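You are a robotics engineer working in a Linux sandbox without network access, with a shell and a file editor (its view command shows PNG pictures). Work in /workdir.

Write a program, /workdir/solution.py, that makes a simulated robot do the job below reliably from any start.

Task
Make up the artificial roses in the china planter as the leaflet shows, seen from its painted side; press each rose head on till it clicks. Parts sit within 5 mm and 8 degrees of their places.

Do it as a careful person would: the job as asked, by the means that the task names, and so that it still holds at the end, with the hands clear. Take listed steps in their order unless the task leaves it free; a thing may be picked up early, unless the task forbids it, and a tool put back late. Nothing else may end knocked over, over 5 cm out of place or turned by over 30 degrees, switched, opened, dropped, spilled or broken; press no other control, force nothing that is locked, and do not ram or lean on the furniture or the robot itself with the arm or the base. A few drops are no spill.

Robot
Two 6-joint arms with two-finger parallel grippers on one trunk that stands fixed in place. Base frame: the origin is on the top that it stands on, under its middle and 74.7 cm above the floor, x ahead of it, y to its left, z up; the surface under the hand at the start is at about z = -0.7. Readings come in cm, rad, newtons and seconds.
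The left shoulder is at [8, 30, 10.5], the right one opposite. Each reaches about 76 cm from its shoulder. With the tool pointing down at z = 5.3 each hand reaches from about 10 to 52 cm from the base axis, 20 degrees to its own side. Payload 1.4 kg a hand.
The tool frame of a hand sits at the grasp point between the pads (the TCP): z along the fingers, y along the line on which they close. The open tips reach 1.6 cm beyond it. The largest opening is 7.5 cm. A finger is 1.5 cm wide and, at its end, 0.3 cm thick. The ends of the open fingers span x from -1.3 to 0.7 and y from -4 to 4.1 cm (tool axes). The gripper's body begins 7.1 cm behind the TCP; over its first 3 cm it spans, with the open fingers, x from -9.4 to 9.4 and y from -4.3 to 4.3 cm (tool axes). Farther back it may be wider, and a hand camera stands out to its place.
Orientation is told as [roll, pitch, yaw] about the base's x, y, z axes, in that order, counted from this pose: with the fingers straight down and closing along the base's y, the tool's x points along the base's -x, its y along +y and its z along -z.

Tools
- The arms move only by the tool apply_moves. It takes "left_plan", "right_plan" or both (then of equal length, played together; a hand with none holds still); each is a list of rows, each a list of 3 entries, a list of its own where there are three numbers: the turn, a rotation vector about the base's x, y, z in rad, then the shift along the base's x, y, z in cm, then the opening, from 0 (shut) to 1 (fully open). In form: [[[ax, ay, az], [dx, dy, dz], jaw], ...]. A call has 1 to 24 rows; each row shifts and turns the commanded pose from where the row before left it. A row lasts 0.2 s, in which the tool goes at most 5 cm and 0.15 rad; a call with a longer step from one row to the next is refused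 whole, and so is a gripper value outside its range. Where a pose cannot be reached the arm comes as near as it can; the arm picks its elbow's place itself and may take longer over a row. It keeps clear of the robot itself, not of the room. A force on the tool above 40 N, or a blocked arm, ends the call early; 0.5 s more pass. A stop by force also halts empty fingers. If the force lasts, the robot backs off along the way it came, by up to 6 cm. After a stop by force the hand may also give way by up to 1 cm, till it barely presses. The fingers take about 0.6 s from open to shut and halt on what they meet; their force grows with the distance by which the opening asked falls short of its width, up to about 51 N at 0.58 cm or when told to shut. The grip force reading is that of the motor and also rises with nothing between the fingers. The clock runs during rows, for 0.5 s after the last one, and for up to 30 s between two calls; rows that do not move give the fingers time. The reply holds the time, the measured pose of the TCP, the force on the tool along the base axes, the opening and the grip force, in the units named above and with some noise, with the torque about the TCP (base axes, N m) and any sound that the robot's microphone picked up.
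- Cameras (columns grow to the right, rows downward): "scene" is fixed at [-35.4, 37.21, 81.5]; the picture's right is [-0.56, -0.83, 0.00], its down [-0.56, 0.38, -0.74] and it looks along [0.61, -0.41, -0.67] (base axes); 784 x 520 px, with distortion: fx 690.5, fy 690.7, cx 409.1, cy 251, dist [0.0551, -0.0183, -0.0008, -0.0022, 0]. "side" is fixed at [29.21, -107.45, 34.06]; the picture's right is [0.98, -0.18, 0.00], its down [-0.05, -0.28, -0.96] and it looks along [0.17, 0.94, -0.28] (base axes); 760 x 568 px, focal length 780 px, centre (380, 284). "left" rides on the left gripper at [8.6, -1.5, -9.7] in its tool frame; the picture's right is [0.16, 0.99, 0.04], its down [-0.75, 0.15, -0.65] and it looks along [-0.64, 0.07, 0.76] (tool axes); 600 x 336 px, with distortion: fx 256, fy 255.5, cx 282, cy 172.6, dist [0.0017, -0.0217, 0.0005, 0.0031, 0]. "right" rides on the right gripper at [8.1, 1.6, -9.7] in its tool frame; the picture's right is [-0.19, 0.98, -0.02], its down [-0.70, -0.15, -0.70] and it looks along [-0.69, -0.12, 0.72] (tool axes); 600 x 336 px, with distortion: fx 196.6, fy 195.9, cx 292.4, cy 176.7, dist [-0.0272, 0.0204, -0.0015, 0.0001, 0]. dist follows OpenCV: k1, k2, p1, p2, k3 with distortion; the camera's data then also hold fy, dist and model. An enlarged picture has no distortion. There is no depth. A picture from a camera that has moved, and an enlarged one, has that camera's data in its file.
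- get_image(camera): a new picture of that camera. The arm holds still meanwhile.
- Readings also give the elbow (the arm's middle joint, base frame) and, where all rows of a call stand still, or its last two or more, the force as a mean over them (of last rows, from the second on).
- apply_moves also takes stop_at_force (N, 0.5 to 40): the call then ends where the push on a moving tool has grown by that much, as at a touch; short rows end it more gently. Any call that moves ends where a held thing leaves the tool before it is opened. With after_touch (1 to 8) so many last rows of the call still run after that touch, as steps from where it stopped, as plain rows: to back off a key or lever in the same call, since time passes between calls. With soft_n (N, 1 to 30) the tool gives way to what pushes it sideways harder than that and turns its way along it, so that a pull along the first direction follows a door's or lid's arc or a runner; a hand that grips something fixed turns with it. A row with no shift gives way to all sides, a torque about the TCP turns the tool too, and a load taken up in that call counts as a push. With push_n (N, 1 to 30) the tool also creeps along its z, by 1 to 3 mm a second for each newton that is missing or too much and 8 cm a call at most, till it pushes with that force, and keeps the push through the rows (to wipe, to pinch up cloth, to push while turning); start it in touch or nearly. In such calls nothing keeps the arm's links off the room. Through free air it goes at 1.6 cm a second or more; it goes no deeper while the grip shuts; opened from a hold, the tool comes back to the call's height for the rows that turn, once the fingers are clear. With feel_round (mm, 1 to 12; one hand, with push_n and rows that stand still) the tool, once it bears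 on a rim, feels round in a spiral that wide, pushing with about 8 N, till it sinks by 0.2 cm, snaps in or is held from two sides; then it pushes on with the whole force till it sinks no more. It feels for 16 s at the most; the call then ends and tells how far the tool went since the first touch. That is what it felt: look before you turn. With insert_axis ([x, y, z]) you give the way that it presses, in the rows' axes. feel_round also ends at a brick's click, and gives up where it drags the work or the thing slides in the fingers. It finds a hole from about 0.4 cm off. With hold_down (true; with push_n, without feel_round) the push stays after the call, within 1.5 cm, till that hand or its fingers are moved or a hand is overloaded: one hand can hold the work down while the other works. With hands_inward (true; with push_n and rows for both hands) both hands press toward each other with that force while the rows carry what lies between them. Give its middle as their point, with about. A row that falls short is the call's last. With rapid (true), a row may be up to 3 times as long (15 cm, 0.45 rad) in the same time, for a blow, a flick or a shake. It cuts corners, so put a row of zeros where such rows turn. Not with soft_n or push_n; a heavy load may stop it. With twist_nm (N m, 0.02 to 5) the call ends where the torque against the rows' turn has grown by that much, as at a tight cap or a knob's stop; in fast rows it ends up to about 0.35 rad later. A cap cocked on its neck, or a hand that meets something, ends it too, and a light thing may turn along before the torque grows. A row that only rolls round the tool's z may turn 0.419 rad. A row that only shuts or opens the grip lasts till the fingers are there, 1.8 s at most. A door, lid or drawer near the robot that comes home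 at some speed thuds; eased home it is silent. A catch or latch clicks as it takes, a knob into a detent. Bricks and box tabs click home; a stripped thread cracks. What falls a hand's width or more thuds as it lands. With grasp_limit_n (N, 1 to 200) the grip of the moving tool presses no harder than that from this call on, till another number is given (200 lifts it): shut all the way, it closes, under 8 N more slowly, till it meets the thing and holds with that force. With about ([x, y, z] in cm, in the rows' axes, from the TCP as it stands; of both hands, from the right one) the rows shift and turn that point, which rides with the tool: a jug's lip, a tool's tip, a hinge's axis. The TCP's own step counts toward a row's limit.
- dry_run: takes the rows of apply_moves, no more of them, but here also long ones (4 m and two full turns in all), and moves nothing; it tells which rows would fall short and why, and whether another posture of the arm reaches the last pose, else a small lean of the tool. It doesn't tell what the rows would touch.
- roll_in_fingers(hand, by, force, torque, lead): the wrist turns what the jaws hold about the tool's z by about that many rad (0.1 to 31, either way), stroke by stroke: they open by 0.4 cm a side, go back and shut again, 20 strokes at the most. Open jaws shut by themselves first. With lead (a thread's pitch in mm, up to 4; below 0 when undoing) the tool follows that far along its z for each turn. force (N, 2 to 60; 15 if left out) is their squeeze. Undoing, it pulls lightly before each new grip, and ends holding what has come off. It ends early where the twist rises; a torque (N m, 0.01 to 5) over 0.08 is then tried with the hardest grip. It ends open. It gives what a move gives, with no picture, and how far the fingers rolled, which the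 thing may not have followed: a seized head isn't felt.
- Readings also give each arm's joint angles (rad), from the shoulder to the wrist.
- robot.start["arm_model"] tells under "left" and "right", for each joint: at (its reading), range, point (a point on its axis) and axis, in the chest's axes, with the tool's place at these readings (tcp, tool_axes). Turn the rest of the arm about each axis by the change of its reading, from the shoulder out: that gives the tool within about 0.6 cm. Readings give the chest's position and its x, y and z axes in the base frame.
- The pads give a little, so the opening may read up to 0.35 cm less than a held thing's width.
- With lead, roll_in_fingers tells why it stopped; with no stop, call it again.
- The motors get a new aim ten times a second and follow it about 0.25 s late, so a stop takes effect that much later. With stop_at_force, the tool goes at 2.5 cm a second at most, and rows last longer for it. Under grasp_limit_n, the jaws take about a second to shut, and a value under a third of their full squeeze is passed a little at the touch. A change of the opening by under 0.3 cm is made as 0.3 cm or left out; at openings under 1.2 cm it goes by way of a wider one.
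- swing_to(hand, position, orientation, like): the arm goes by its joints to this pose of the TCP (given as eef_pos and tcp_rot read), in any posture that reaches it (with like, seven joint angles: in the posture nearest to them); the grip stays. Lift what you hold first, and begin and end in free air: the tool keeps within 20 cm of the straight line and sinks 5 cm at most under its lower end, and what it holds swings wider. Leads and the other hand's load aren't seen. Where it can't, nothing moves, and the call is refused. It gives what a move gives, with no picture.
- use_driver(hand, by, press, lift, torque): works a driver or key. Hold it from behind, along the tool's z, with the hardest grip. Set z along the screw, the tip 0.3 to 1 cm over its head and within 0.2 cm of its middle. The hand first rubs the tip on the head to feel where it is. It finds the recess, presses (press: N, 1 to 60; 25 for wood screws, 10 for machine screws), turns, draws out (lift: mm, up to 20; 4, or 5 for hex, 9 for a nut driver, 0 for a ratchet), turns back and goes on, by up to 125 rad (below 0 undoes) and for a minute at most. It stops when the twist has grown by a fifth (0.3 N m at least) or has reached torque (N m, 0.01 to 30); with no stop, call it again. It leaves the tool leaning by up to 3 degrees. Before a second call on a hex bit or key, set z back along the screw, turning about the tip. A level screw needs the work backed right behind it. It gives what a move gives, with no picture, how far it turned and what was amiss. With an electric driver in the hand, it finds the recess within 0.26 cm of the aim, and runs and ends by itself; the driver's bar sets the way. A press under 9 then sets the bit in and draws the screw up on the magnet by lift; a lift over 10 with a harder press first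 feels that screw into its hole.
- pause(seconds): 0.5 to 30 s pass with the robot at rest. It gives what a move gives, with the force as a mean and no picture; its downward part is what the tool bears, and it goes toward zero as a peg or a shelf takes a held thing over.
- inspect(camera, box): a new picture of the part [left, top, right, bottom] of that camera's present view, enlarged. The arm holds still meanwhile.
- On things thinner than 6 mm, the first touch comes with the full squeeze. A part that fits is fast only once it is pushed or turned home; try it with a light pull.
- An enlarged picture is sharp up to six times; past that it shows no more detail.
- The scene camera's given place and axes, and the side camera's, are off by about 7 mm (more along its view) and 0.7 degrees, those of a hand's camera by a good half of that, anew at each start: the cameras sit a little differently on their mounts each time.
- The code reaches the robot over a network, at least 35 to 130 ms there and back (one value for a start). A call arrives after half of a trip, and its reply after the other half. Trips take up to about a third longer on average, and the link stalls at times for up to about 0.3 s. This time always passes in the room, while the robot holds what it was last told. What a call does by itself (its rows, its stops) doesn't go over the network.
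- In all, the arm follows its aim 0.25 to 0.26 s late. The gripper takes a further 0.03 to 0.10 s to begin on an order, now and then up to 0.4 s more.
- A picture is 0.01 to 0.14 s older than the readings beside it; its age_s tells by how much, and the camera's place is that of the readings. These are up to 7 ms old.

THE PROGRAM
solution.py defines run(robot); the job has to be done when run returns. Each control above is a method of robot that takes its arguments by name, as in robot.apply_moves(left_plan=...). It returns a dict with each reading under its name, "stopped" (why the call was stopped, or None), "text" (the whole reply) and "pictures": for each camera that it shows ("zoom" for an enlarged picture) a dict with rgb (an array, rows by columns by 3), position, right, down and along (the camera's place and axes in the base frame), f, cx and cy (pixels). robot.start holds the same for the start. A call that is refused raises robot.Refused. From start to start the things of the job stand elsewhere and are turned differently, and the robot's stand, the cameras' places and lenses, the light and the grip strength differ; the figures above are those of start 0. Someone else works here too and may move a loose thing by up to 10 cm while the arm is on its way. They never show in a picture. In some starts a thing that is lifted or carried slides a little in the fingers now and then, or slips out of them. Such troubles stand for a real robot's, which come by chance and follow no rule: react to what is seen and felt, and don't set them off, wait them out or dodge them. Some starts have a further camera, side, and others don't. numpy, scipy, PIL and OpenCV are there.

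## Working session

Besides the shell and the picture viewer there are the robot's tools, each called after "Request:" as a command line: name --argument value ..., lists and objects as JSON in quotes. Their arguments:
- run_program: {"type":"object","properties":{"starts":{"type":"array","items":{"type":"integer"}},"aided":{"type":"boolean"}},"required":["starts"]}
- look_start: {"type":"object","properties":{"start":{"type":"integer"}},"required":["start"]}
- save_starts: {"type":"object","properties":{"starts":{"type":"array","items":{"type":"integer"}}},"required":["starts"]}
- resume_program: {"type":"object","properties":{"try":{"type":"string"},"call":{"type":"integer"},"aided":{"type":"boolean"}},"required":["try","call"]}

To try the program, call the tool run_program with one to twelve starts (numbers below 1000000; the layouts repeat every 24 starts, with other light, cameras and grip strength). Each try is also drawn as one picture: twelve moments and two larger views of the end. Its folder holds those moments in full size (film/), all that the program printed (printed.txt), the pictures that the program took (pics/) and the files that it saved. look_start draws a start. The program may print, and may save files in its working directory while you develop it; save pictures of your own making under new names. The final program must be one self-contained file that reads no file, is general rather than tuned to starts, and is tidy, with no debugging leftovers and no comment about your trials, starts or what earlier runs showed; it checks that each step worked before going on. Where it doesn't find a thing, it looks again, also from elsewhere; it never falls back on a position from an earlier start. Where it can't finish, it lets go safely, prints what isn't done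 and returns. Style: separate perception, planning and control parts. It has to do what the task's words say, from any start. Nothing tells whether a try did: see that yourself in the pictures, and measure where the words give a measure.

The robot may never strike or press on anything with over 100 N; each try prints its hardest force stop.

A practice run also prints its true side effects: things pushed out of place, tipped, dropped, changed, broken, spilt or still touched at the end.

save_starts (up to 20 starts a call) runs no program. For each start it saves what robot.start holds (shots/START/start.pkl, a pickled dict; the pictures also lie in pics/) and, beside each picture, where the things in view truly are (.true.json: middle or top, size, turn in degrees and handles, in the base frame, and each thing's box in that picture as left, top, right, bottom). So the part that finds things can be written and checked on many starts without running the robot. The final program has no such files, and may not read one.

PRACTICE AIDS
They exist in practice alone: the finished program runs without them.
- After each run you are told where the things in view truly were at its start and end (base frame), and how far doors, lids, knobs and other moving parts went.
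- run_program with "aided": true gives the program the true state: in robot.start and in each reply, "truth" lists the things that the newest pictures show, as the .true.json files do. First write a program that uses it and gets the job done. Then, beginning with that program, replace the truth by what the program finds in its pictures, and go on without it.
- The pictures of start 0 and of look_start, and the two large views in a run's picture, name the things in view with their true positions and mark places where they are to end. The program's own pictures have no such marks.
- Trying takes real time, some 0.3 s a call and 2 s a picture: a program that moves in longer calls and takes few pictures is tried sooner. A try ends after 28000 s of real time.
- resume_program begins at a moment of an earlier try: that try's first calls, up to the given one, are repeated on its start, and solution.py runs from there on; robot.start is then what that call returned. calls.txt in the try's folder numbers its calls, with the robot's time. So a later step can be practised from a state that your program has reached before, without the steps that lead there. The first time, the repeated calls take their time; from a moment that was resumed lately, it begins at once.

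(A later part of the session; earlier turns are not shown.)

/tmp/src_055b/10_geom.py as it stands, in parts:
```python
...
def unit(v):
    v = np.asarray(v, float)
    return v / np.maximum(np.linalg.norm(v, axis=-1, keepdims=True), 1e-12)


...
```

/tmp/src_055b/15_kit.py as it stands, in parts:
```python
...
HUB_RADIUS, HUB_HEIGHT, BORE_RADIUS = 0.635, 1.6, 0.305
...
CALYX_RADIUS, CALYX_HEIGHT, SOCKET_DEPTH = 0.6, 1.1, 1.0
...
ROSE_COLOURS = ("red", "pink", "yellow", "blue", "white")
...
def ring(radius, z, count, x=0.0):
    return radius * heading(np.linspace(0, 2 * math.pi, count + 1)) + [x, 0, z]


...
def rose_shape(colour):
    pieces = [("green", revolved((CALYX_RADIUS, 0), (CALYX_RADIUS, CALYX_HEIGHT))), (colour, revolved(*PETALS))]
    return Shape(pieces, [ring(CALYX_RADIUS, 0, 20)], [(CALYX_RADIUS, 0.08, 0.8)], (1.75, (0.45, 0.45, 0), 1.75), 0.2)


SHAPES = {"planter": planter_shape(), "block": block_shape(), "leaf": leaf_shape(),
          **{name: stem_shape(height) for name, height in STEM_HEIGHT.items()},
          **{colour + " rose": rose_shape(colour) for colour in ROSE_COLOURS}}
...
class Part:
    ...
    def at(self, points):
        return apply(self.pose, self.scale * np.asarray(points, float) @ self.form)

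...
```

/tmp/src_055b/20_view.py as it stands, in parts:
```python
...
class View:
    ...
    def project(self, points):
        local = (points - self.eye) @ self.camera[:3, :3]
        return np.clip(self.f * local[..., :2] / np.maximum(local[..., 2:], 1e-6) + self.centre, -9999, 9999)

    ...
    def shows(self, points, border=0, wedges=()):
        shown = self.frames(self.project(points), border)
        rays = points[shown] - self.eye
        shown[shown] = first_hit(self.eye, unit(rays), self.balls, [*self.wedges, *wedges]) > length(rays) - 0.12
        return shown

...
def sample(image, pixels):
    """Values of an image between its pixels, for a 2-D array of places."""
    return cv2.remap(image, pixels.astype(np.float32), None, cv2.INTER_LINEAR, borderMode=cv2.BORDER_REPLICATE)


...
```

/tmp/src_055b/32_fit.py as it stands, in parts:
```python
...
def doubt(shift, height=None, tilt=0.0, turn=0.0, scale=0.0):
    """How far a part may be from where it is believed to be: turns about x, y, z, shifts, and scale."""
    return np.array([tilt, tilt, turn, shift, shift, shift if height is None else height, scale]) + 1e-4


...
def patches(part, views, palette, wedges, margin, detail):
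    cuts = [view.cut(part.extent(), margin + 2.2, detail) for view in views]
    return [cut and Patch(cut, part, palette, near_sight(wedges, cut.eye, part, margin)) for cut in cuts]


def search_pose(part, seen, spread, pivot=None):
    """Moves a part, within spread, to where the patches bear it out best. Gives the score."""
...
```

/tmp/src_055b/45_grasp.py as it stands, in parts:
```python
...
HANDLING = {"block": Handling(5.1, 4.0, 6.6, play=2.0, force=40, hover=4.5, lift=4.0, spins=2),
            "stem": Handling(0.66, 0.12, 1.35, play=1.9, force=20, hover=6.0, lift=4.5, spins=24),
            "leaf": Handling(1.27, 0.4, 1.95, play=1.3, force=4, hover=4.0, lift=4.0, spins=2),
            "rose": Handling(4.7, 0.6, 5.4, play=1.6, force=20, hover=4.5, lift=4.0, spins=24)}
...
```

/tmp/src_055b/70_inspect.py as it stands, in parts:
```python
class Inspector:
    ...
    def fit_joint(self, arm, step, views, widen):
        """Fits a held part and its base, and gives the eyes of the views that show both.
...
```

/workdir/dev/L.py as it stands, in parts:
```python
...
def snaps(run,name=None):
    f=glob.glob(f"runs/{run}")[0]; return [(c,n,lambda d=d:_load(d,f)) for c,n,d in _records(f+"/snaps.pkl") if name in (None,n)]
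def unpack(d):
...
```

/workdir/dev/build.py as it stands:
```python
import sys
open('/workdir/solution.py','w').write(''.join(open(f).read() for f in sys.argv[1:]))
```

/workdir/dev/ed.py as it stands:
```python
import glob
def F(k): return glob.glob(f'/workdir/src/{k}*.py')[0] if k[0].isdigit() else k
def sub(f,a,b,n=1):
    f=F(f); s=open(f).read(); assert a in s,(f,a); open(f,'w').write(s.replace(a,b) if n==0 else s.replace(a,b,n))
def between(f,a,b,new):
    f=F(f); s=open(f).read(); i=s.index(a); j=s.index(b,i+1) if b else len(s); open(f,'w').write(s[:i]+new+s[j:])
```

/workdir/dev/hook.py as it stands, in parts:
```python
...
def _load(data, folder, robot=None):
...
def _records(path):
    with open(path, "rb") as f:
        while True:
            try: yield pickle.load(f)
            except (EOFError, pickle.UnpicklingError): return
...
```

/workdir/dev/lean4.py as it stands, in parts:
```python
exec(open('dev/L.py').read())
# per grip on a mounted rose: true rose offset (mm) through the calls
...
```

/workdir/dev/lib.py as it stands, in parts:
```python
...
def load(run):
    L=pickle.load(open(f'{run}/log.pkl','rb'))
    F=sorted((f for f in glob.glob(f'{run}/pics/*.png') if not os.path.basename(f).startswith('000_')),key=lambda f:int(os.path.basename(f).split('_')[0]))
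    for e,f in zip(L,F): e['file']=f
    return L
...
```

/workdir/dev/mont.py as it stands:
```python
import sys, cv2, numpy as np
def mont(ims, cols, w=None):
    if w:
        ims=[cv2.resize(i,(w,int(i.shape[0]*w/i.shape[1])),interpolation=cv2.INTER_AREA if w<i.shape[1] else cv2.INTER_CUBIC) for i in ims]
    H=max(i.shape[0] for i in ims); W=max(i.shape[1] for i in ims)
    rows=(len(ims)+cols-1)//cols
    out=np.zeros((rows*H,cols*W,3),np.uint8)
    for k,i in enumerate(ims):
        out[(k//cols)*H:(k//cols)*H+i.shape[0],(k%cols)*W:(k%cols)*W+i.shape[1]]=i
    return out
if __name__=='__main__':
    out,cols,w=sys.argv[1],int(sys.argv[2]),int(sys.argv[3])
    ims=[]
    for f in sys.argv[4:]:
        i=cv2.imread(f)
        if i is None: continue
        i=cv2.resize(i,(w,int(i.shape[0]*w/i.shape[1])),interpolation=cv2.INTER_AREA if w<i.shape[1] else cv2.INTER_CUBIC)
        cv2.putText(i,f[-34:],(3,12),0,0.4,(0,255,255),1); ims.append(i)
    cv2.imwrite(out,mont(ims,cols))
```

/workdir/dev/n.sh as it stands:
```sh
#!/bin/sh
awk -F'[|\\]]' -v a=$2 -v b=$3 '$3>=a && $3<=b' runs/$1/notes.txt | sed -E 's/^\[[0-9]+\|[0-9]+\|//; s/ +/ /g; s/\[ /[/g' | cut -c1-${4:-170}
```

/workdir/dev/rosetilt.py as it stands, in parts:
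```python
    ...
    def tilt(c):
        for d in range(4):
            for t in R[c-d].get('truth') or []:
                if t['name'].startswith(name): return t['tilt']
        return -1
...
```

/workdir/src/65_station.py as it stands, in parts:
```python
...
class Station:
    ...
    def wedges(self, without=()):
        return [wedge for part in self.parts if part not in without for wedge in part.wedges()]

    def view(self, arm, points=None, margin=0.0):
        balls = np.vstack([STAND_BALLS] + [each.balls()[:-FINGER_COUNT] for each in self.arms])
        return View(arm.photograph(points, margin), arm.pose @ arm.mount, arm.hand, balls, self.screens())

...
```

View /tmp/m.png

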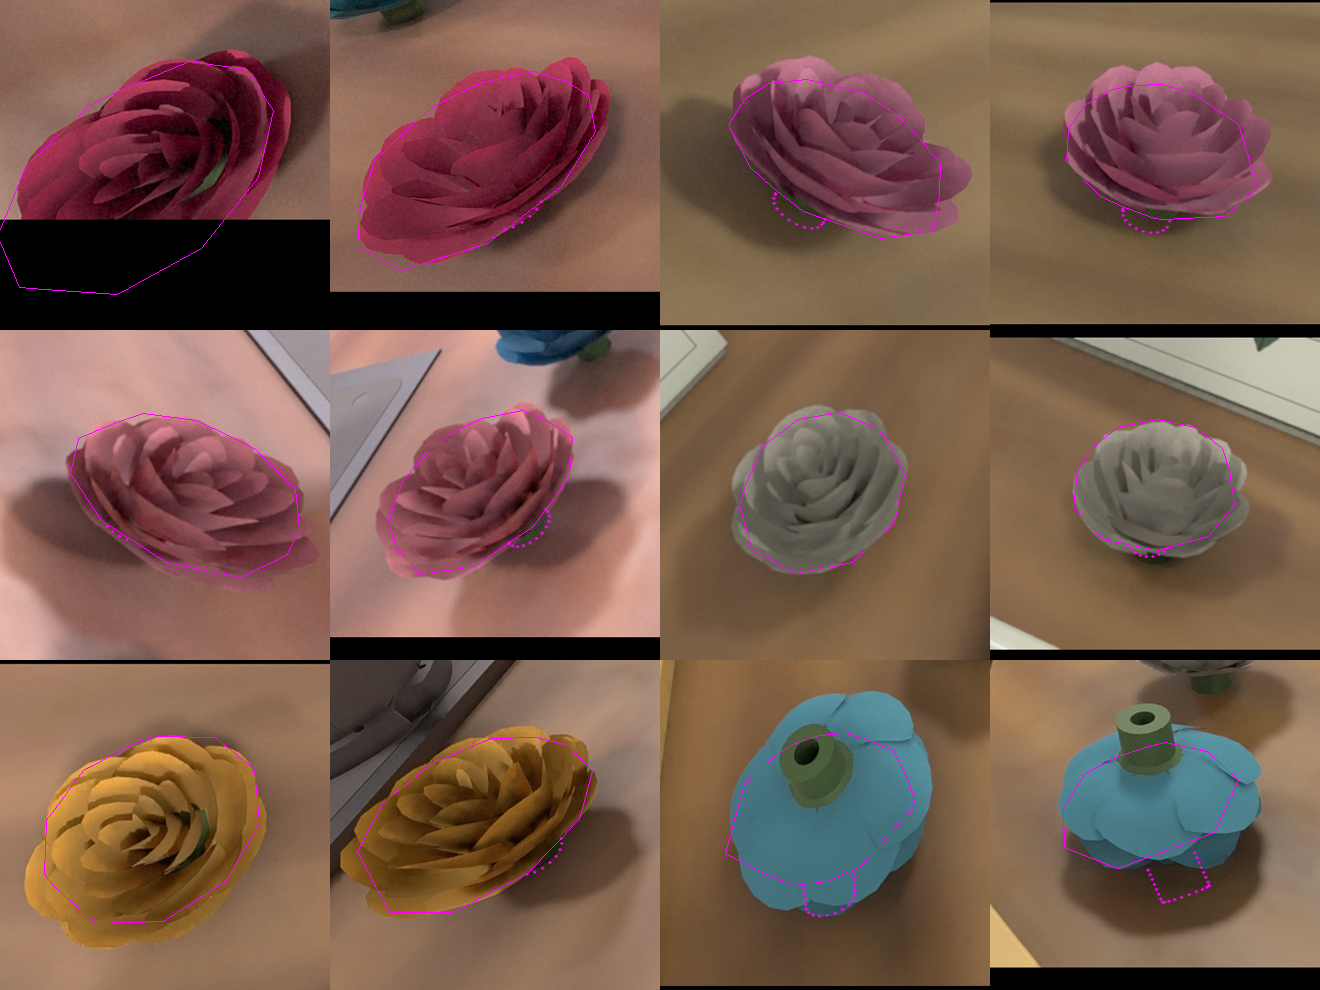

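```bash
cd /workdir && sed -n '/^def revolved/,/^REST_POSES/p' src/15_kit.py | head -120
```

```text
def revolved(*profile):
    return np.vstack([ring(radius, z, 10) for radius, z in profile])


def rectangle(size, z):
    return np.array([[1, 1, 0], [-1, 1, 0], [-1, -1, 0], [1, -1, 0], [1, 1, 0]]) * size / 2 + [0, 0, z]


def box_lines(size):
    foot, top = rectangle(size, 0), rectangle(size, size[2])
    return [foot, top, *np.stack([foot, top], 1)[:4]]


class Shape:
    """What a kind of part looks like, and the room that it takes.

    pieces are convex bodies (colour, corners), lines its sharp edges, rods (radius, from z, to z) its
    cylinders, whose outline depends on the view, and bulk (z, half sizes, radius) a rounded box round it.
    Edges are looked for every spacing cm; ragged ones less often, and less strictly.
    """

    def __init__(self, pieces, lines, rods, bulk, spacing, ragged=()):
        self.pieces, self.bulk, self.spacing, self.wedges, self.clouds = pieces, bulk, spacing, [], {}
        self.corners = np.vstack([corners for _, corners in pieces])
        for colour, corners in pieces:
            hull = ConvexHull(corners)
            self.wedges.append(np.unique(hull.equations.round(5), axis=0) * [1, 1, 1, -1])
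            faces = corners[hull.simplices]
            areas = np.cumsum(length(np.cross(faces[:, 1] - faces[:, 0], faces[:, 2] - faces[:, 0])))
            faces = faces[np.searchsorted(areas, np.linspace(0, areas[-1], int(np.clip(2 * areas[-1], 20, 90))))]
            cloud = np.einsum("ij,ijk->ik", RANDOM.dirichlet(np.ones(3), len(faces)), faces)
            self.clouds[colour] = np.vstack([self.clouds.get(colour, np.zeros((0, 3))), cloud])
        points, tangents = [], []
        for line, step in [(line, spacing) for line in lines] + [(line, 0.6) for line in ragged]:
            for a, b in zip(line, line[1:]):
                count = max(1, round(length(b - a) / step))
                points.extend(a + (b - a) * (np.arange(count)[:, None] + 0.5) / count)
                tangents.extend([step * unit(b - a)] * count)
        self.points, self.tangents = np.array(points), np.array(tangents)
        self.rods = np.array([(radius, z) for radius, low, high in rods
                              for z in np.linspace(low, high, 4 + int((high - low) / spacing))]).reshape(-1, 2)

    def edges(self, eye):
        """Points on the edges that an eye may see, and from each the step along its edge to the next."""
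        facing = unit(eye * [1, 1, 0]) * np.minimum(self.rods[:, :1] / max(length(eye[:2]), 1e-6), 1)
        beside = np.cross(UP, unit(eye * [1, 1, 0])) * np.sqrt(1 - length(facing) ** 2 + 1e-9)[:, None]
        flanks = [self.rods[:, :1] * (facing + side * beside) + self.rods[:, 1:] * UP for side in (1, -1)]
        upward = np.tile(self.spacing * UP, (2 * len(self.rods), 1))
        return np.vstack([self.points, *flanks]), np.vstack([self.tangents, upward])


def planter_shape():
    outer, inner = rectangle(PLANTER - 0.1, 0), rectangle(PLANTER - 2 * PLANTER_WALL, 0)
    walls = [np.vstack([outer[k:k + 2], inner[k:k + 2]]) for k in range(4)]
    pieces = [("china", np.vstack([base, base + UP * height]))
              for base, height in zip(walls + [outer], [PLANTER[2] - 0.1] * 4 + [PLANTER_FLOOR])]
    return Shape(pieces, box_lines(PLANTER - [0.1, 0.1, 0.05]), [], (PLANTER[2] / 2, PLANTER / 2, 0.0), 0.9)


def block_shape():
    lines = box_lines(BLOCK) + [ring(HOLE_RADIUS, z, 16, x) for x in HOLES for z in (0, BLOCK[2])]
    return Shape([("green", np.vstack(lines[:2]))], lines, [], (BLOCK[2] / 2, BLOCK / 2, 0.0), 0.9)


def stem_shape(height):
    neck = height - (COLLAR_DEPTH if height > 13 else 2.5)
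    pieces = [("green", revolved((STEM_RADIUS, 0.1), (STEM_RADIUS, neck - 0.4))),
              ("green", revolved((TIP_RADIUS, neck - 0.4), (TIP_RADIUS, height - 0.1)))]
    lines = [ring(0.21, 0, 10), ring(0.18, height, 10)]
    if height > 13:
        pieces.append(("green", revolved((STEM_RADIUS, neck - 0.55), (0.53, neck - 0.2), (0.53, neck))))
        lines.append(ring(0.53, neck, 12))
    rods = [(STEM_RADIUS, 0.3, neck - 0.7), (TIP_RADIUS, neck + 0.2, height - 0.2)]
    return Shape(pieces, lines, rods, (height / 2, (0, 0, height / 2 - 0.4), 0.4), 0.25)


def leaf_shape():
    blade = np.vstack([BLADE, BLADE[::-1] * [1, -1, 1]])
    blades = [blade, blade * [-1, -1, 1]]
    pieces = [("green", revolved((HUB_RADIUS, 0), (HUB_RADIUS, HUB_HEIGHT)))]
    pieces += [("green", np.vstack([outline, outline - 0.06 * UP])) for outline in blades]
    lines = [ring(HUB_RADIUS, 0, 30), ring(HUB_RADIUS, HUB_HEIGHT, 20), ring(BORE_RADIUS, HUB_HEIGHT, 14)]
    rods = [(HUB_RADIUS, 0.05, 0.25), (HUB_RADIUS, 0.3, 0.55), (HUB_RADIUS, 0.65, 1.5)]
    return Shape(pieces, lines, rods, (1.0, (4.5, 0.45, 0), 1.0), 0.2, blades)


def rose_shape(colour):
    pieces = [("green", revolved((CALYX_RADIUS, 0), (CALYX_RADIUS, CALYX_HEIGHT))), (colour, revolved(*PETALS))]
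    return Shape(pieces, [ring(CALYX_RADIUS, 0, 20)], [(CALYX_RADIUS, 0.08, 0.8)], (1.75, (0.45, 0.45, 0), 1.75), 0.2)


SHAPES = {"planter": planter_shape(), "block": block_shape(), "leaf": leaf_shape(),
          **{name: stem_shape(height) for name, height in STEM_HEIGHT.items()},
          **{colour + " rose": rose_shape(colour) for colour in ROSE_COLOURS}}
REST_POSES = {"planter": [np.eye(3)], "block": rot_x(np.array([0, math.pi / 2])),
```

```bash
cd /workdir && cat > dev/rosepose.py <<'E'
exec(open('dev/L.py').read())
def note(*a): pass
k=float(sys.argv[1])
PETALS=tuple((r*k,z) for r,z in PETALS)
for c in ROSE_COLOURS: SHAPES[c+' rose']=rose_shape(c)
out=[]
for f in sorted(glob.glob('runs/05[456]*')):
  if '198' in f: continue
  for c,n,d in _records(f+'/snaps.pkl'):
    if n!='fit': continue
    if not any(f'|{c}]' in l and 'place' in l and 'rose' in l for l in open(f+'/notes.txt')): continue
    I,part,views,spread,*guesses=_load(d,f)
    if part.kind!='rose' or not guesses or len(guesses[0])<5: continue
    seen=[p for p in patches(part,views,I.palette,I.station.wedges([part]),1.4,12) if p]; res=[]
    for j,g in enumerate(guesses[0]):
        part.pose=g
        s=search_pose(part,seen,np.maximum(spread,doubt(0,0,.2,.2)) if j else spread)
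        hub=[]
        for p in seen:
            P=part.at(np.vstack([ring(CALYX_RADIUS,z,16) for z in (0.1,0.3,0.5,0.7)]))
            P=P[p.view.shows(P,0,p.wedges+part.wedges())]
            hub.append((len(P)/32,*(sample(p.maps,p.view.project(P)[None])[0,:,2:].sum(0)/32)) if len(P) else (0,0,0))
        res.append((s,part.pose,np.array(hub),part.at(part.shape.corners)[:,2].min()-I.station.floor))
    out.append((f[5:],c,part.name,guesses[0][0],[float(unit(v.eye-part.middle)[2]) for v in views],res))
pickle.dump(out,open(f'/tmp/rp{k}.pkl','wb'))
E
export OMP_NUM_THREADS=1 OPENBLAS_NUM_THREADS=1; (timeout 570 python3 dev/rosepose.py 1.0 & timeout 570 python3 dev/rosepose.py 1.1; wait); ls -la /tmp/rp*
```

```text
-rw-r--r-- 1 agent agent 985775 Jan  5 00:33 /tmp/rp1.0.pkl
-rw-r--r-- 1 agent agent 985865 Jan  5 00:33 /tmp/rp1.1.pkl
```

```bash
cd /workdir && cat > /tmp/t.py <<'E'
exec(open('dev/L.py').read())
for k in (1.0,1.1):
  D=pickle.load(open(f'/tmp/rp{k}.pkl','rb'))
  for lam in (0,0.5):
    M=[];bad=[];S=[];Z=[]
    for f,c,name,g0,el,res in D:
        sc=np.array([s-lam*h[:,2].mean() if len(h) else -9 for s,p,h,z in res]); tilt=np.array([np.arccos(p[2,2]) for s,p,h,z in res])
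        if sc.max()<0.6: continue
        up=sc[tilt<0.25].max(initial=-1); m=up-sc[tilt>0.4].max(); b=np.where(tilt>0.4,sc,-9).argmax()
        M.append(m)
        if m>0: S.append(up); Z.append(res[0][3])
        if m<0.0 and lam: bad.append(f"{f[-3:]}:{c} m={m:.2f} s={sc[b]:.2f} t={tilt[b]:.1f} g={res[b][2][:,1].max():.2f} z={res[b][3]:.1f}")
    print(k,lam,len(M),np.percentile(M,[10,25,50]),(np.array(M)<0).sum(),np.median(S),np.percentile(Z,[5,25,50,75,95]))
    for i in range(0,len(bad),3): print('   ',' | '.join(bad[i:i+3]))
E
python3 /tmp/t.py
```

```text
1.0 0 226 [-0.12  0.04  0.13] 44 1.0536121831722238 [-0.34 -0.12  0.01  0.33  1.07]
1.0 0.5 226 [-0.12  0.05  0.19] 45 1.0280333872450251 [-0.35 -0.12  0.01  0.33  1.07]
    188:194 m=-0.20 s=0.77 t=0.4 g=0.00 z=-0.1 | 189:175 m=-0.06 s=0.93 t=0.8 g=0.00 z=0.1 | 191:284 m=-0.01 s=0.95 t=0.6 g=0.00 z=0.1
    192:953 m=-0.68 s=1.31 t=3.1 g=1.33 z=-0.2 | 193:584 m=-0.07 s=0.88 t=0.4 g=0.00 z=-0.3 | 194:195 m=-0.00 s=0.91 t=0.5 g=0.00 z=-0.2
    194:737 m=-0.04 s=0.62 t=0.6 g=0.00 z=0.3 | 194:767 m=-0.72 s=1.30 t=3.0 g=1.35 z=-0.2 | 195:220 m=-0.38 s=1.27 t=3.1 g=1.10 z=-0.1
    196:264 m=-0.07 s=0.94 t=0.4 g=0.00 z=0.2 | 199:187 m=-0.08 s=0.85 t=0.8 g=0.00 z=-0.8 | 199:680 m=-0.08 s=0.95 t=0.7 g=0.00 z=-0.3
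    201:258 m=-2.37 s=1.37 t=0.8 g=0.94 z=1.0 | 201:833 m=-0.22 s=0.74 t=0.8 g=0.71 z=0.1 | 201:886 m=-0.31 s=1.08 t=0.8 g=0.76 z=-0.1
    201:900 m=-0.12 s=0.78 t=0.8 g=0.00 z=-0.0 | 203:181 m=-0.00 s=0.86 t=0.9 g=0.00 z=0.7 | 203:690 m=-0.02 s=0.75 t=0.6 g=0.00 z=-0.6
    203:709 m=-1.64 s=0.64 t=1.7 g=0.00 z=0.1 | 203:792 m=-1.97 s=0.97 t=0.8 g=0.00 z=-0.0 | 203:821 m=-0.02 s=0.82 t=0.5 g=0.00 z=-0.5
    206:752 m=-0.45 s=1.34 t=3.1 g=0.98 z=-0.1 | 207:910 m=-0.66 s=1.29 t=3.1 g=0.97 z=-0.0 | 207:1030 m=-2.01 s=1.01 t=0.8 g=0.53 z=0.1
    211:182 m=-0.03 s=0.88 t=0.6 g=0.00 z=-0.1 | 213:197 m=-0.44 s=1.24 t=0.8 g=0.94 z=0.1 | 221:180 m=-0.10 s=0.82 t=0.6 g=0.00 z=-0.2
    221:261 m=-0.09 s=0.77 t=0.6 g=0.00 z=0.0 | 222:273 m=-0.04 s=0.91 t=0.5 g=0.00 z=-0.3 | 223:627 m=-0.50 s=0.75 t=2.9 g=1.12 z=-0.4
    223:655 m=-0.60 s=1.29 t=3.1 g=1.08 z=-0.5 | 223:742 m=-0.11 s=0.87 t=0.8 g=0.00 z=0.0 | 224:199 m=-0.10 s=0.94 t=0.5 g=0.00 z=-0.1
    224:850 m=-0.69 s=1.39 t=0.7 g=1.08 z=0.3 | 225:177 m=-0.04 s=0.91 t=0.4 g=0.00 z=-0.2 | 225:820 m=-0.48 s=1.26 t=3.0 g=1.02 z=-0.1
    227:676 m=-2.27 s=1.27 t=0.8 g=0.92 z=0.0 | 227:681 m=-2.31 s=1.31 t=0.7 g=1.03 z=0.1 | 227:688 m=-2.29 s=1.29 t=0.8 g=1.12 z=0.1
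    227:699 m=-1.90 s=0.90 t=0.7 g=0.00 z=0.1 | 227:705 m=-1.96 s=0.96 t=0.8 g=0.00 z=0.3 | 228:187 m=-0.07 s=0.99 t=0.7 g=0.00 z=0.0
    228:732 m=-0.06 s=0.84 t=0.7 g=0.00 z=-0.2 | 228:758 m=-0.06 s=0.87 t=0.7 g=0.00 z=-0.3 | 230:188 m=-0.12 s=0.78 t=0.5 g=0.00 z=-0.3
1.1 0 226 [0.02 0.18 0.28] 23 1.1713167116651784 [-0.37 -0.18 -0.08  0.13  0.96]
1.1 0.5 226 [0.02 0.24 0.39] 23 1.154296997721925 [-0.37 -0.18 -0.08  0.13  0.96]
    192:953 m=-0.62 s=1.55 t=3.1 g=1.09 z=-0.2 | 194:737 m=-0.04 s=0.66 t=0.6 g=0.00 z=0.4 | 194:767 m=-0.71 s=1.52 t=3.1 g=1.43 z=-0.1
    195:220 m=-0.56 s=1.51 t=3.1 g=1.07 z=-0.1 | 201:258 m=-2.27 s=1.27 t=0.8 g=0.96 z=1.0 | 201:833 m=-0.04 s=0.63 t=1.0 g=0.34 z=-0.4
    201:886 m=-0.49 s=1.25 t=0.8 g=0.84 z=-0.3 | 201:900 m=-1.93 s=0.93 t=0.8 g=0.00 z=-0.1 | 203:792 m=-2.06 s=1.06 t=0.8 g=0.00 z=-0.2
    206:752 m=-0.47 s=1.48 t=3.1 g=1.01 z=-0.0 | 207:910 m=-0.70 s=1.46 t=3.1 g=1.00 z=-0.0 | 207:1030 m=-2.21 s=1.21 t=0.8 g=0.47 z=-0.3
    213:197 m=-0.45 s=1.28 t=0.8 g=0.95 z=0.0 | 223:627 m=-0.63 s=0.92 t=3.1 g=1.06 z=-0.3 | 223:655 m=-0.63 s=1.51 t=3.1 g=1.06 z=-0.5
    223:742 m=-1.99 s=0.99 t=0.8 g=0.00 z=-0.2 | 224:850 m=-2.35 s=1.35 t=0.7 g=1.19 z=0.2 | 225:820 m=-0.61 s=1.56 t=3.1 g=0.93 z=-0.0
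    227:676 m=-2.24 s=1.24 t=0.9 g=0.96 z=-0.2 | 227:681 m=-2.23 s=1.23 t=0.8 g=0.99 z=0.1 | 227:688 m=-2.26 s=1.26 t=0.8 g=1.14 z=0.1
    227:699 m=-1.95 s=0.95 t=0.8 g=0.00 z=0.1 | 227:705 m=-0.57 s=1.15 t=0.8 g=0.00 z=-0.0
```

```bash
cd /workdir && cat > dev/roseprof.py <<'E'
exec(open('dev/L.py').read())
def note(*a): pass
D=pickle.load(open('/tmp/rp1.1.pkl','rb'))
best={(f,c):max(res,key=lambda r:r[0]) for f,c,name,g0,el,res in D}
keys=[k for i,(k,b) in enumerate(best.items()) if b[0]>0.95 and (i%3==0 or b[1][2,2]<0.9)]
data=[]
for f in sorted({k[0] for k in keys}):
  for c,n,d in _records('runs/'+f+'/snaps.pkl'):
    if n=='fit' and (f,c) in keys:
        I,part,views,spread,*g=_load(d,'runs/'+f)
        if part.kind!='rose': continue
        part.pose=best[f,c][1]
        data.append((part,part.pose,[p for p in patches(part,views,I.palette,I.station.wedges([part]),1.0,12) if p]))
print(len(data))
def ev(P):
    global PETALS
    PETALS=tuple(map(tuple,P)); S={c+' rose':rose_shape(c) for c in ROSE_COLOURS}; out=[]
    for part,p0,seen in data:
        part.shape=S[part.name]; part.pose=p0
        out.append(search_pose(part,seen,doubt(0.3,0.3,0.06,0.06)))
    return np.mean(out)
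P=np.array(((1.43, 1.1), (2.6, 2.0), (2.2, 2.9), (1.27, 3.5))); b=ev(P); print(b,flush=True); t0=time.time()
for step in (0.2,0.12,0.12):
  for i in range(4):
    for j in range(2):
        for sg in (1,-1):
            Q=P.copy(); Q[i,j]+=sg*step; v=ev(Q)
            if v>b+0.002: P,b=Q,v; break
        if time.time()-t0>480: break
  print(P.ravel(),b,flush=True)
E
timeout 575 python3 dev/roseprof.py; grep -n "PETALS\|CALYX_" src/* | cut -c1-160
```

```text
87
1.2153165084890079
[1.63 1.1  2.6  2.   2.2  2.9  1.07 3.5 ] 1.2308334611747493
[1.63 1.1  2.6  2.   2.2  2.9  1.07 3.5 ] 1.2308334611747493
[1.63 1.1  2.6  2.   2.2  2.9  1.07 3.5 ] 1.2308334611747493
src/15_kit.py:13:CALYX_RADIUS, CALYX_HEIGHT, SOCKET_DEPTH = 0.6, 1.1, 1.0
src/15_kit.py:14:PETALS = ((1.3, 1.1), (2.35, 2.0), (2.0, 2.9), (1.15, 3.5))
src/15_kit.py:111:    pieces = [("green", revolved((CALYX_RADIUS, 0), (CALYX_RADIUS, CALYX_HEIGHT))), (colour, revolved(*PETALS))]
src/15_kit.py:112:    return Shape(pieces, [ring(CALYX_RADIUS, 0, 20)], [(CALYX_RADIUS, 0.08, 0.8)], (1.75, (0.45, 0.45, 0), 1.75), 0.2)
src/60_arm.py:81:            full = 2 * part.scale * (PETALS[1][0] if self.width > 2.2 else HUB_RADIUS)
```

```bash
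cd /workdir && python3 - <<'E'
import sys; sys.path.insert(0,'dev')
from ed import *
sub('15','PETALS = ((1.3, 1.1), (2.35, 2.0), (2.0, 2.9), (1.15, 3.5))','PETALS = ((1.55, 1.1), (2.6, 2.0), (2.2, 2.9), (1.1, 3.5))')
sub('60','full = 2 * part.scale * (PETALS[1][0] if self.width > 2.2 else HUB_RADIUS)','full = part.scale * (HANDLING["rose"].width if self.width > 2.2 else 2 * HUB_RADIUS)')
E
cat > dev/rosejoint.py <<'E'
exec(open('dev/L.py').read())
N=[]
def note(*a): N.append(a)
if sys.argv[1]=='old':
    PETALS=((1.3, 1.1), (2.35, 2.0), (2.0, 2.9), (1.15, 3.5))
    for c in ROSE_COLOURS: SHAPES[c+' rose']=rose_shape(c)
out={}
for f in sorted(glob.glob('runs/05[56]*')):
  if '198' in f: continue
  for c,n,d in _records(f+'/snaps.pkl'):
    if n!='fit_joint' or c<520: continue
    I,arm,step,views,widen=_load(d,f)
    if step.part.kind!='rose' or not widen: continue
    I.fit_joint(arm,step,views,widen); a=N[-1]
    out[f[-3:],c]=np.r_[a[2].reshape(2,-1).min(1),a[3][0],a[5],a[7]]
pickle.dump(out,open(f'/tmp/rj{sys.argv[1]}.pkl','wb'))
E
export OMP_NUM_THREADS=1 OPENBLAS_NUM_THREADS=1; (timeout 570 python3 dev/rosejoint.py old & timeout 570 python3 dev/rosejoint.py new; wait); python3 - <<'E'
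import pickle,numpy as np
np.set_printoptions(precision=2,suppress=True,linewidth=200)
a,b=(pickle.load(open(f'/tmp/rj{k}.pkl','rb')) for k in('old','new'))
A,B=np.array(list(a.values())),np.array(list(b.values()))
print(len(A),A.mean(0),B.mean(0),(A-B).std(0),A.std(0),B.std(0),sep='\n')
for k in a:
    if np.abs(a[k]-b[k])[3:6].max()>0.15: print(k,a[k],b[k])
E
```

```text
116
[ 0.79  0.79  0.85  0.02 -0.1   2.57 -0.   -0.  ]
[ 0.76  0.79  0.85  0.02 -0.1   2.57 -0.   -0.  ]
[0.05 0.03 0.08 0.03 0.03 0.04 0.03 0.03]
[0.12 0.1  0.18 0.34 0.29 0.61 0.04 0.04]
[0.12 0.08 0.17 0.34 0.29 0.6  0.05 0.05]
('211', 636) [ 0.62  0.86  0.85  0.1  -0.24  2.43 -0.    0.02] [ 0.63  0.73  0.9   0.12 -0.23  2.27 -0.01 -0.06]
('224', 768) [ 0.73  0.09  0.7  -0.27 -0.43  3.11  0.08 -0.03] [ 0.7   0.33  0.69 -0.03 -0.21  2.92  0.1   0.  ]
('224', 868) [ 0.51  0.67  0.87  0.24 -0.37  2.82  0.14  0.17] [ 0.43  0.71  0.9   0.25 -0.33  3.07  0.15  0.12]
```

```bash
cd /workdir && python3 - <<'E'
import pickle,numpy as np
np.set_printoptions(precision=2,suppress=True,linewidth=200)
a,b=(pickle.load(open(f'/tmp/rj{k}.pkl','rb')) for k in('old','new'))
A,B=np.array(list(a.values())),np.array(list(b.values()))
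print(np.sort(A[:,0])[:16],np.sort(B[:,0])[:16],sep='\n')
print([(k,a[k][0].round(2),b[k][0].round(2)) for k in a if b[k][0]<0.5])
E
R=3 python3 dev/show.py 056_start224:510,520,768,868 | cut -c1-200
```

```text
[0.24 0.32 0.39 0.44 0.51 0.54 0.55 0.57 0.57 0.6  0.61 0.61 0.62 0.62 0.62 0.67]
[0.27 0.3  0.35 0.43 0.44 0.52 0.54 0.54 0.59 0.59 0.6  0.61 0.61 0.63 0.63 0.64]
[(('201', 788), np.float64(0.44), np.float64(0.44)), (('201', 865), np.float64(0.39), np.float64(0.35)), (('201', 867), np.float64(0.24), np.float64(0.3)), (('224', 770), np.float64(0.32), np.float64(0.27)), (('224', 868), np.float64(0.51), np.float64(0.43))]
  joint 1 [0.84 0.64 0.86 0.83] [0.42, 0.88] rel [0.71 0.25 3.  ] tilt [-0.    0.05] [0.   0.02] twist 0.02 slip [-0.18  0.05  0.1 ] cross 1.0
  joint 0 [0.84 0.69 0.73 0.86] [0.6, 0.68] rel [ 0.21 -0.07  0.51] tilt [0.   0.01] [0.   0.02] twist -0.02 slip [-0.06  0.01  0.08] cross 1.0
  joint 1 [0.88 0.43 0.85 0.09] [0.63, 0.0] rel [-0.01 -0.19  2.93] tilt [ 0.09 -0.02] [-0.    0.02] twist 0.0 slip [0.38 0.15 0.13] cross 0.83
  joint 1 [0.86 0.43 0.71 0.9 ] [0.91, 0.99] rel [ 0.25 -0.33  3.08] tilt [0.15 0.13] [-0.    0.02] twist 0.0 slip [ 0.56  0.1  -0.68] cross 1.0
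```

View /tmp/m.png

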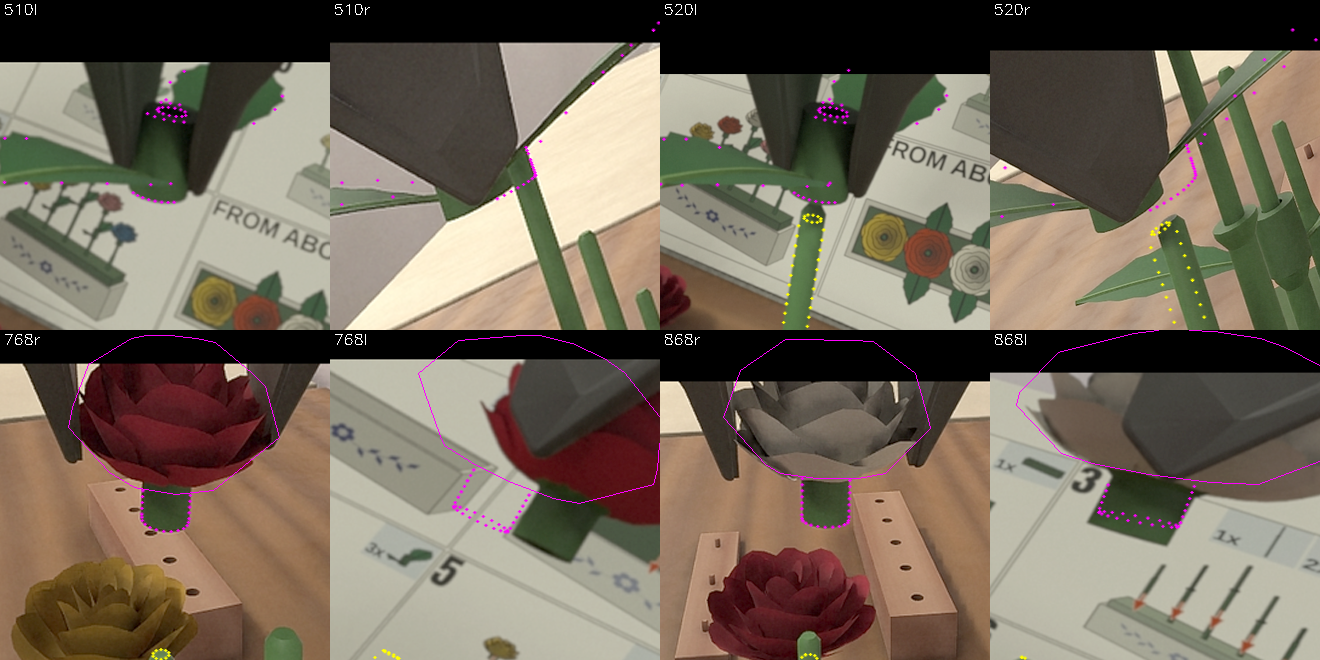

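```bash
cd /workdir && ls && wc -l src/* && cat dev/b.sh && cat dev/clean.py
```

```text
__pycache__
dev
exp
pics
runs
shots
solution.py
src
src_bak1
src_bak2
src_old
start0
    27 src/00_head.py
   189 src/10_geom.py
    63 src/12_body.py
   175 src/15_kit.py
    76 src/20_view.py
   203 src/25_leaflet.py
    83 src/30_colour.py
   275 src/32_fit.py
   166 src/34_survey.py
   222 src/40_space.py
   417 src/45_grasp.py
   270 src/60_arm.py
   221 src/65_station.py
   259 src/70_inspect.py
   414 src/75_skills.py
  3060 total
#!/bin/sh
cd /workdir; python3 dev/build.py src/*.py dev/hook.py "$@" && python3 -m py_compile solution.py
"""Builds the final solution.py: src without the notes; lists unused names and long lines."""
import ast, glob, re, collections
text = ''.join(open(f).read() for f in sorted(glob.glob('/workdir/src/*.py')))
lines = text.split('\n'); drop = set()
for n in ast.walk(ast.parse(text)):
    if isinstance(n, ast.Expr) and isinstance(n.value, ast.Call) and getattr(n.value.func, 'id', '') == 'note':
        drop |= set(range(n.lineno - 1, n.end_lineno))
lines = [l for k, l in enumerate(lines) if k not in drop]
for n in ast.walk(ast.parse('\n'.join(lines))):
    if isinstance(n, ast.ExceptHandler) and n.name and not any(isinstance(m, ast.Name) and m.id == n.name for b in n.body for m in ast.walk(b)):
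        lines[n.lineno - 1] = lines[n.lineno - 1].replace(' as ' + n.name, '')
text = re.sub(r'\n{4,}', '\n\n\n', '\n'.join(lines)).rstrip() + '\n'
open('/workdir/solution.py', 'w').write(text)
tree = ast.parse(text)
loads = collections.Counter([n.id for n in ast.walk(tree) if isinstance(n, ast.Name) and isinstance(n.ctx, ast.Load)] + [n.attr for n in ast.walk(tree) if isinstance(n, ast.Attribute) and isinstance(n.ctx, ast.Load)])
defs = {n.name for n in ast.walk(tree) if isinstance(n, (ast.FunctionDef, ast.ClassDef))} | {n.id for n in ast.walk(tree) if isinstance(n, ast.Name) and isinstance(n.ctx, ast.Store)} | {n.attr for n in ast.walk(tree) if isinstance(n, ast.Attribute) and isinstance(n.ctx, ast.Store)} | {(a.asname or a.name) for n in ast.walk(tree) if isinstance(n, (ast.Import, ast.ImportFrom)) for a in n.names}
print('unused:', sorted(d for d in defs if not loads[d] and not d.startswith('_')))
import builtins
args = {a.arg for n in ast.walk(tree) if isinstance(n, ast.arguments) for a in n.args + n.kwonlyargs + [x for x in (n.vararg, n.kwarg) if x]} | {n.name for n in ast.walk(tree) if isinstance(n, ast.ExceptHandler)}
print('undefined:', sorted({n.id for n in ast.walk(tree) if isinstance(n, ast.Name)} - defs - args - set(dir(builtins))))
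for f in ast.walk(tree):
    if isinstance(f, ast.FunctionDef):
        st = {n.id for n in ast.walk(f) if isinstance(n, ast.Name) and isinstance(n.ctx, ast.Store)} | {a.arg for a in f.args.args}
        ld = {n.id for n in ast.walk(f) if isinstance(n, ast.Name) and isinstance(n.ctx, ast.Load)}
        if st - ld - {'_', 'self'}: print('locals', f.name, st - ld - {'_', 'self'})
L = text.split('\n'); print(len(L), 'lines; over 120:', sum(len(l) > 120 for l in L), 'max', max(map(len, L)))
```

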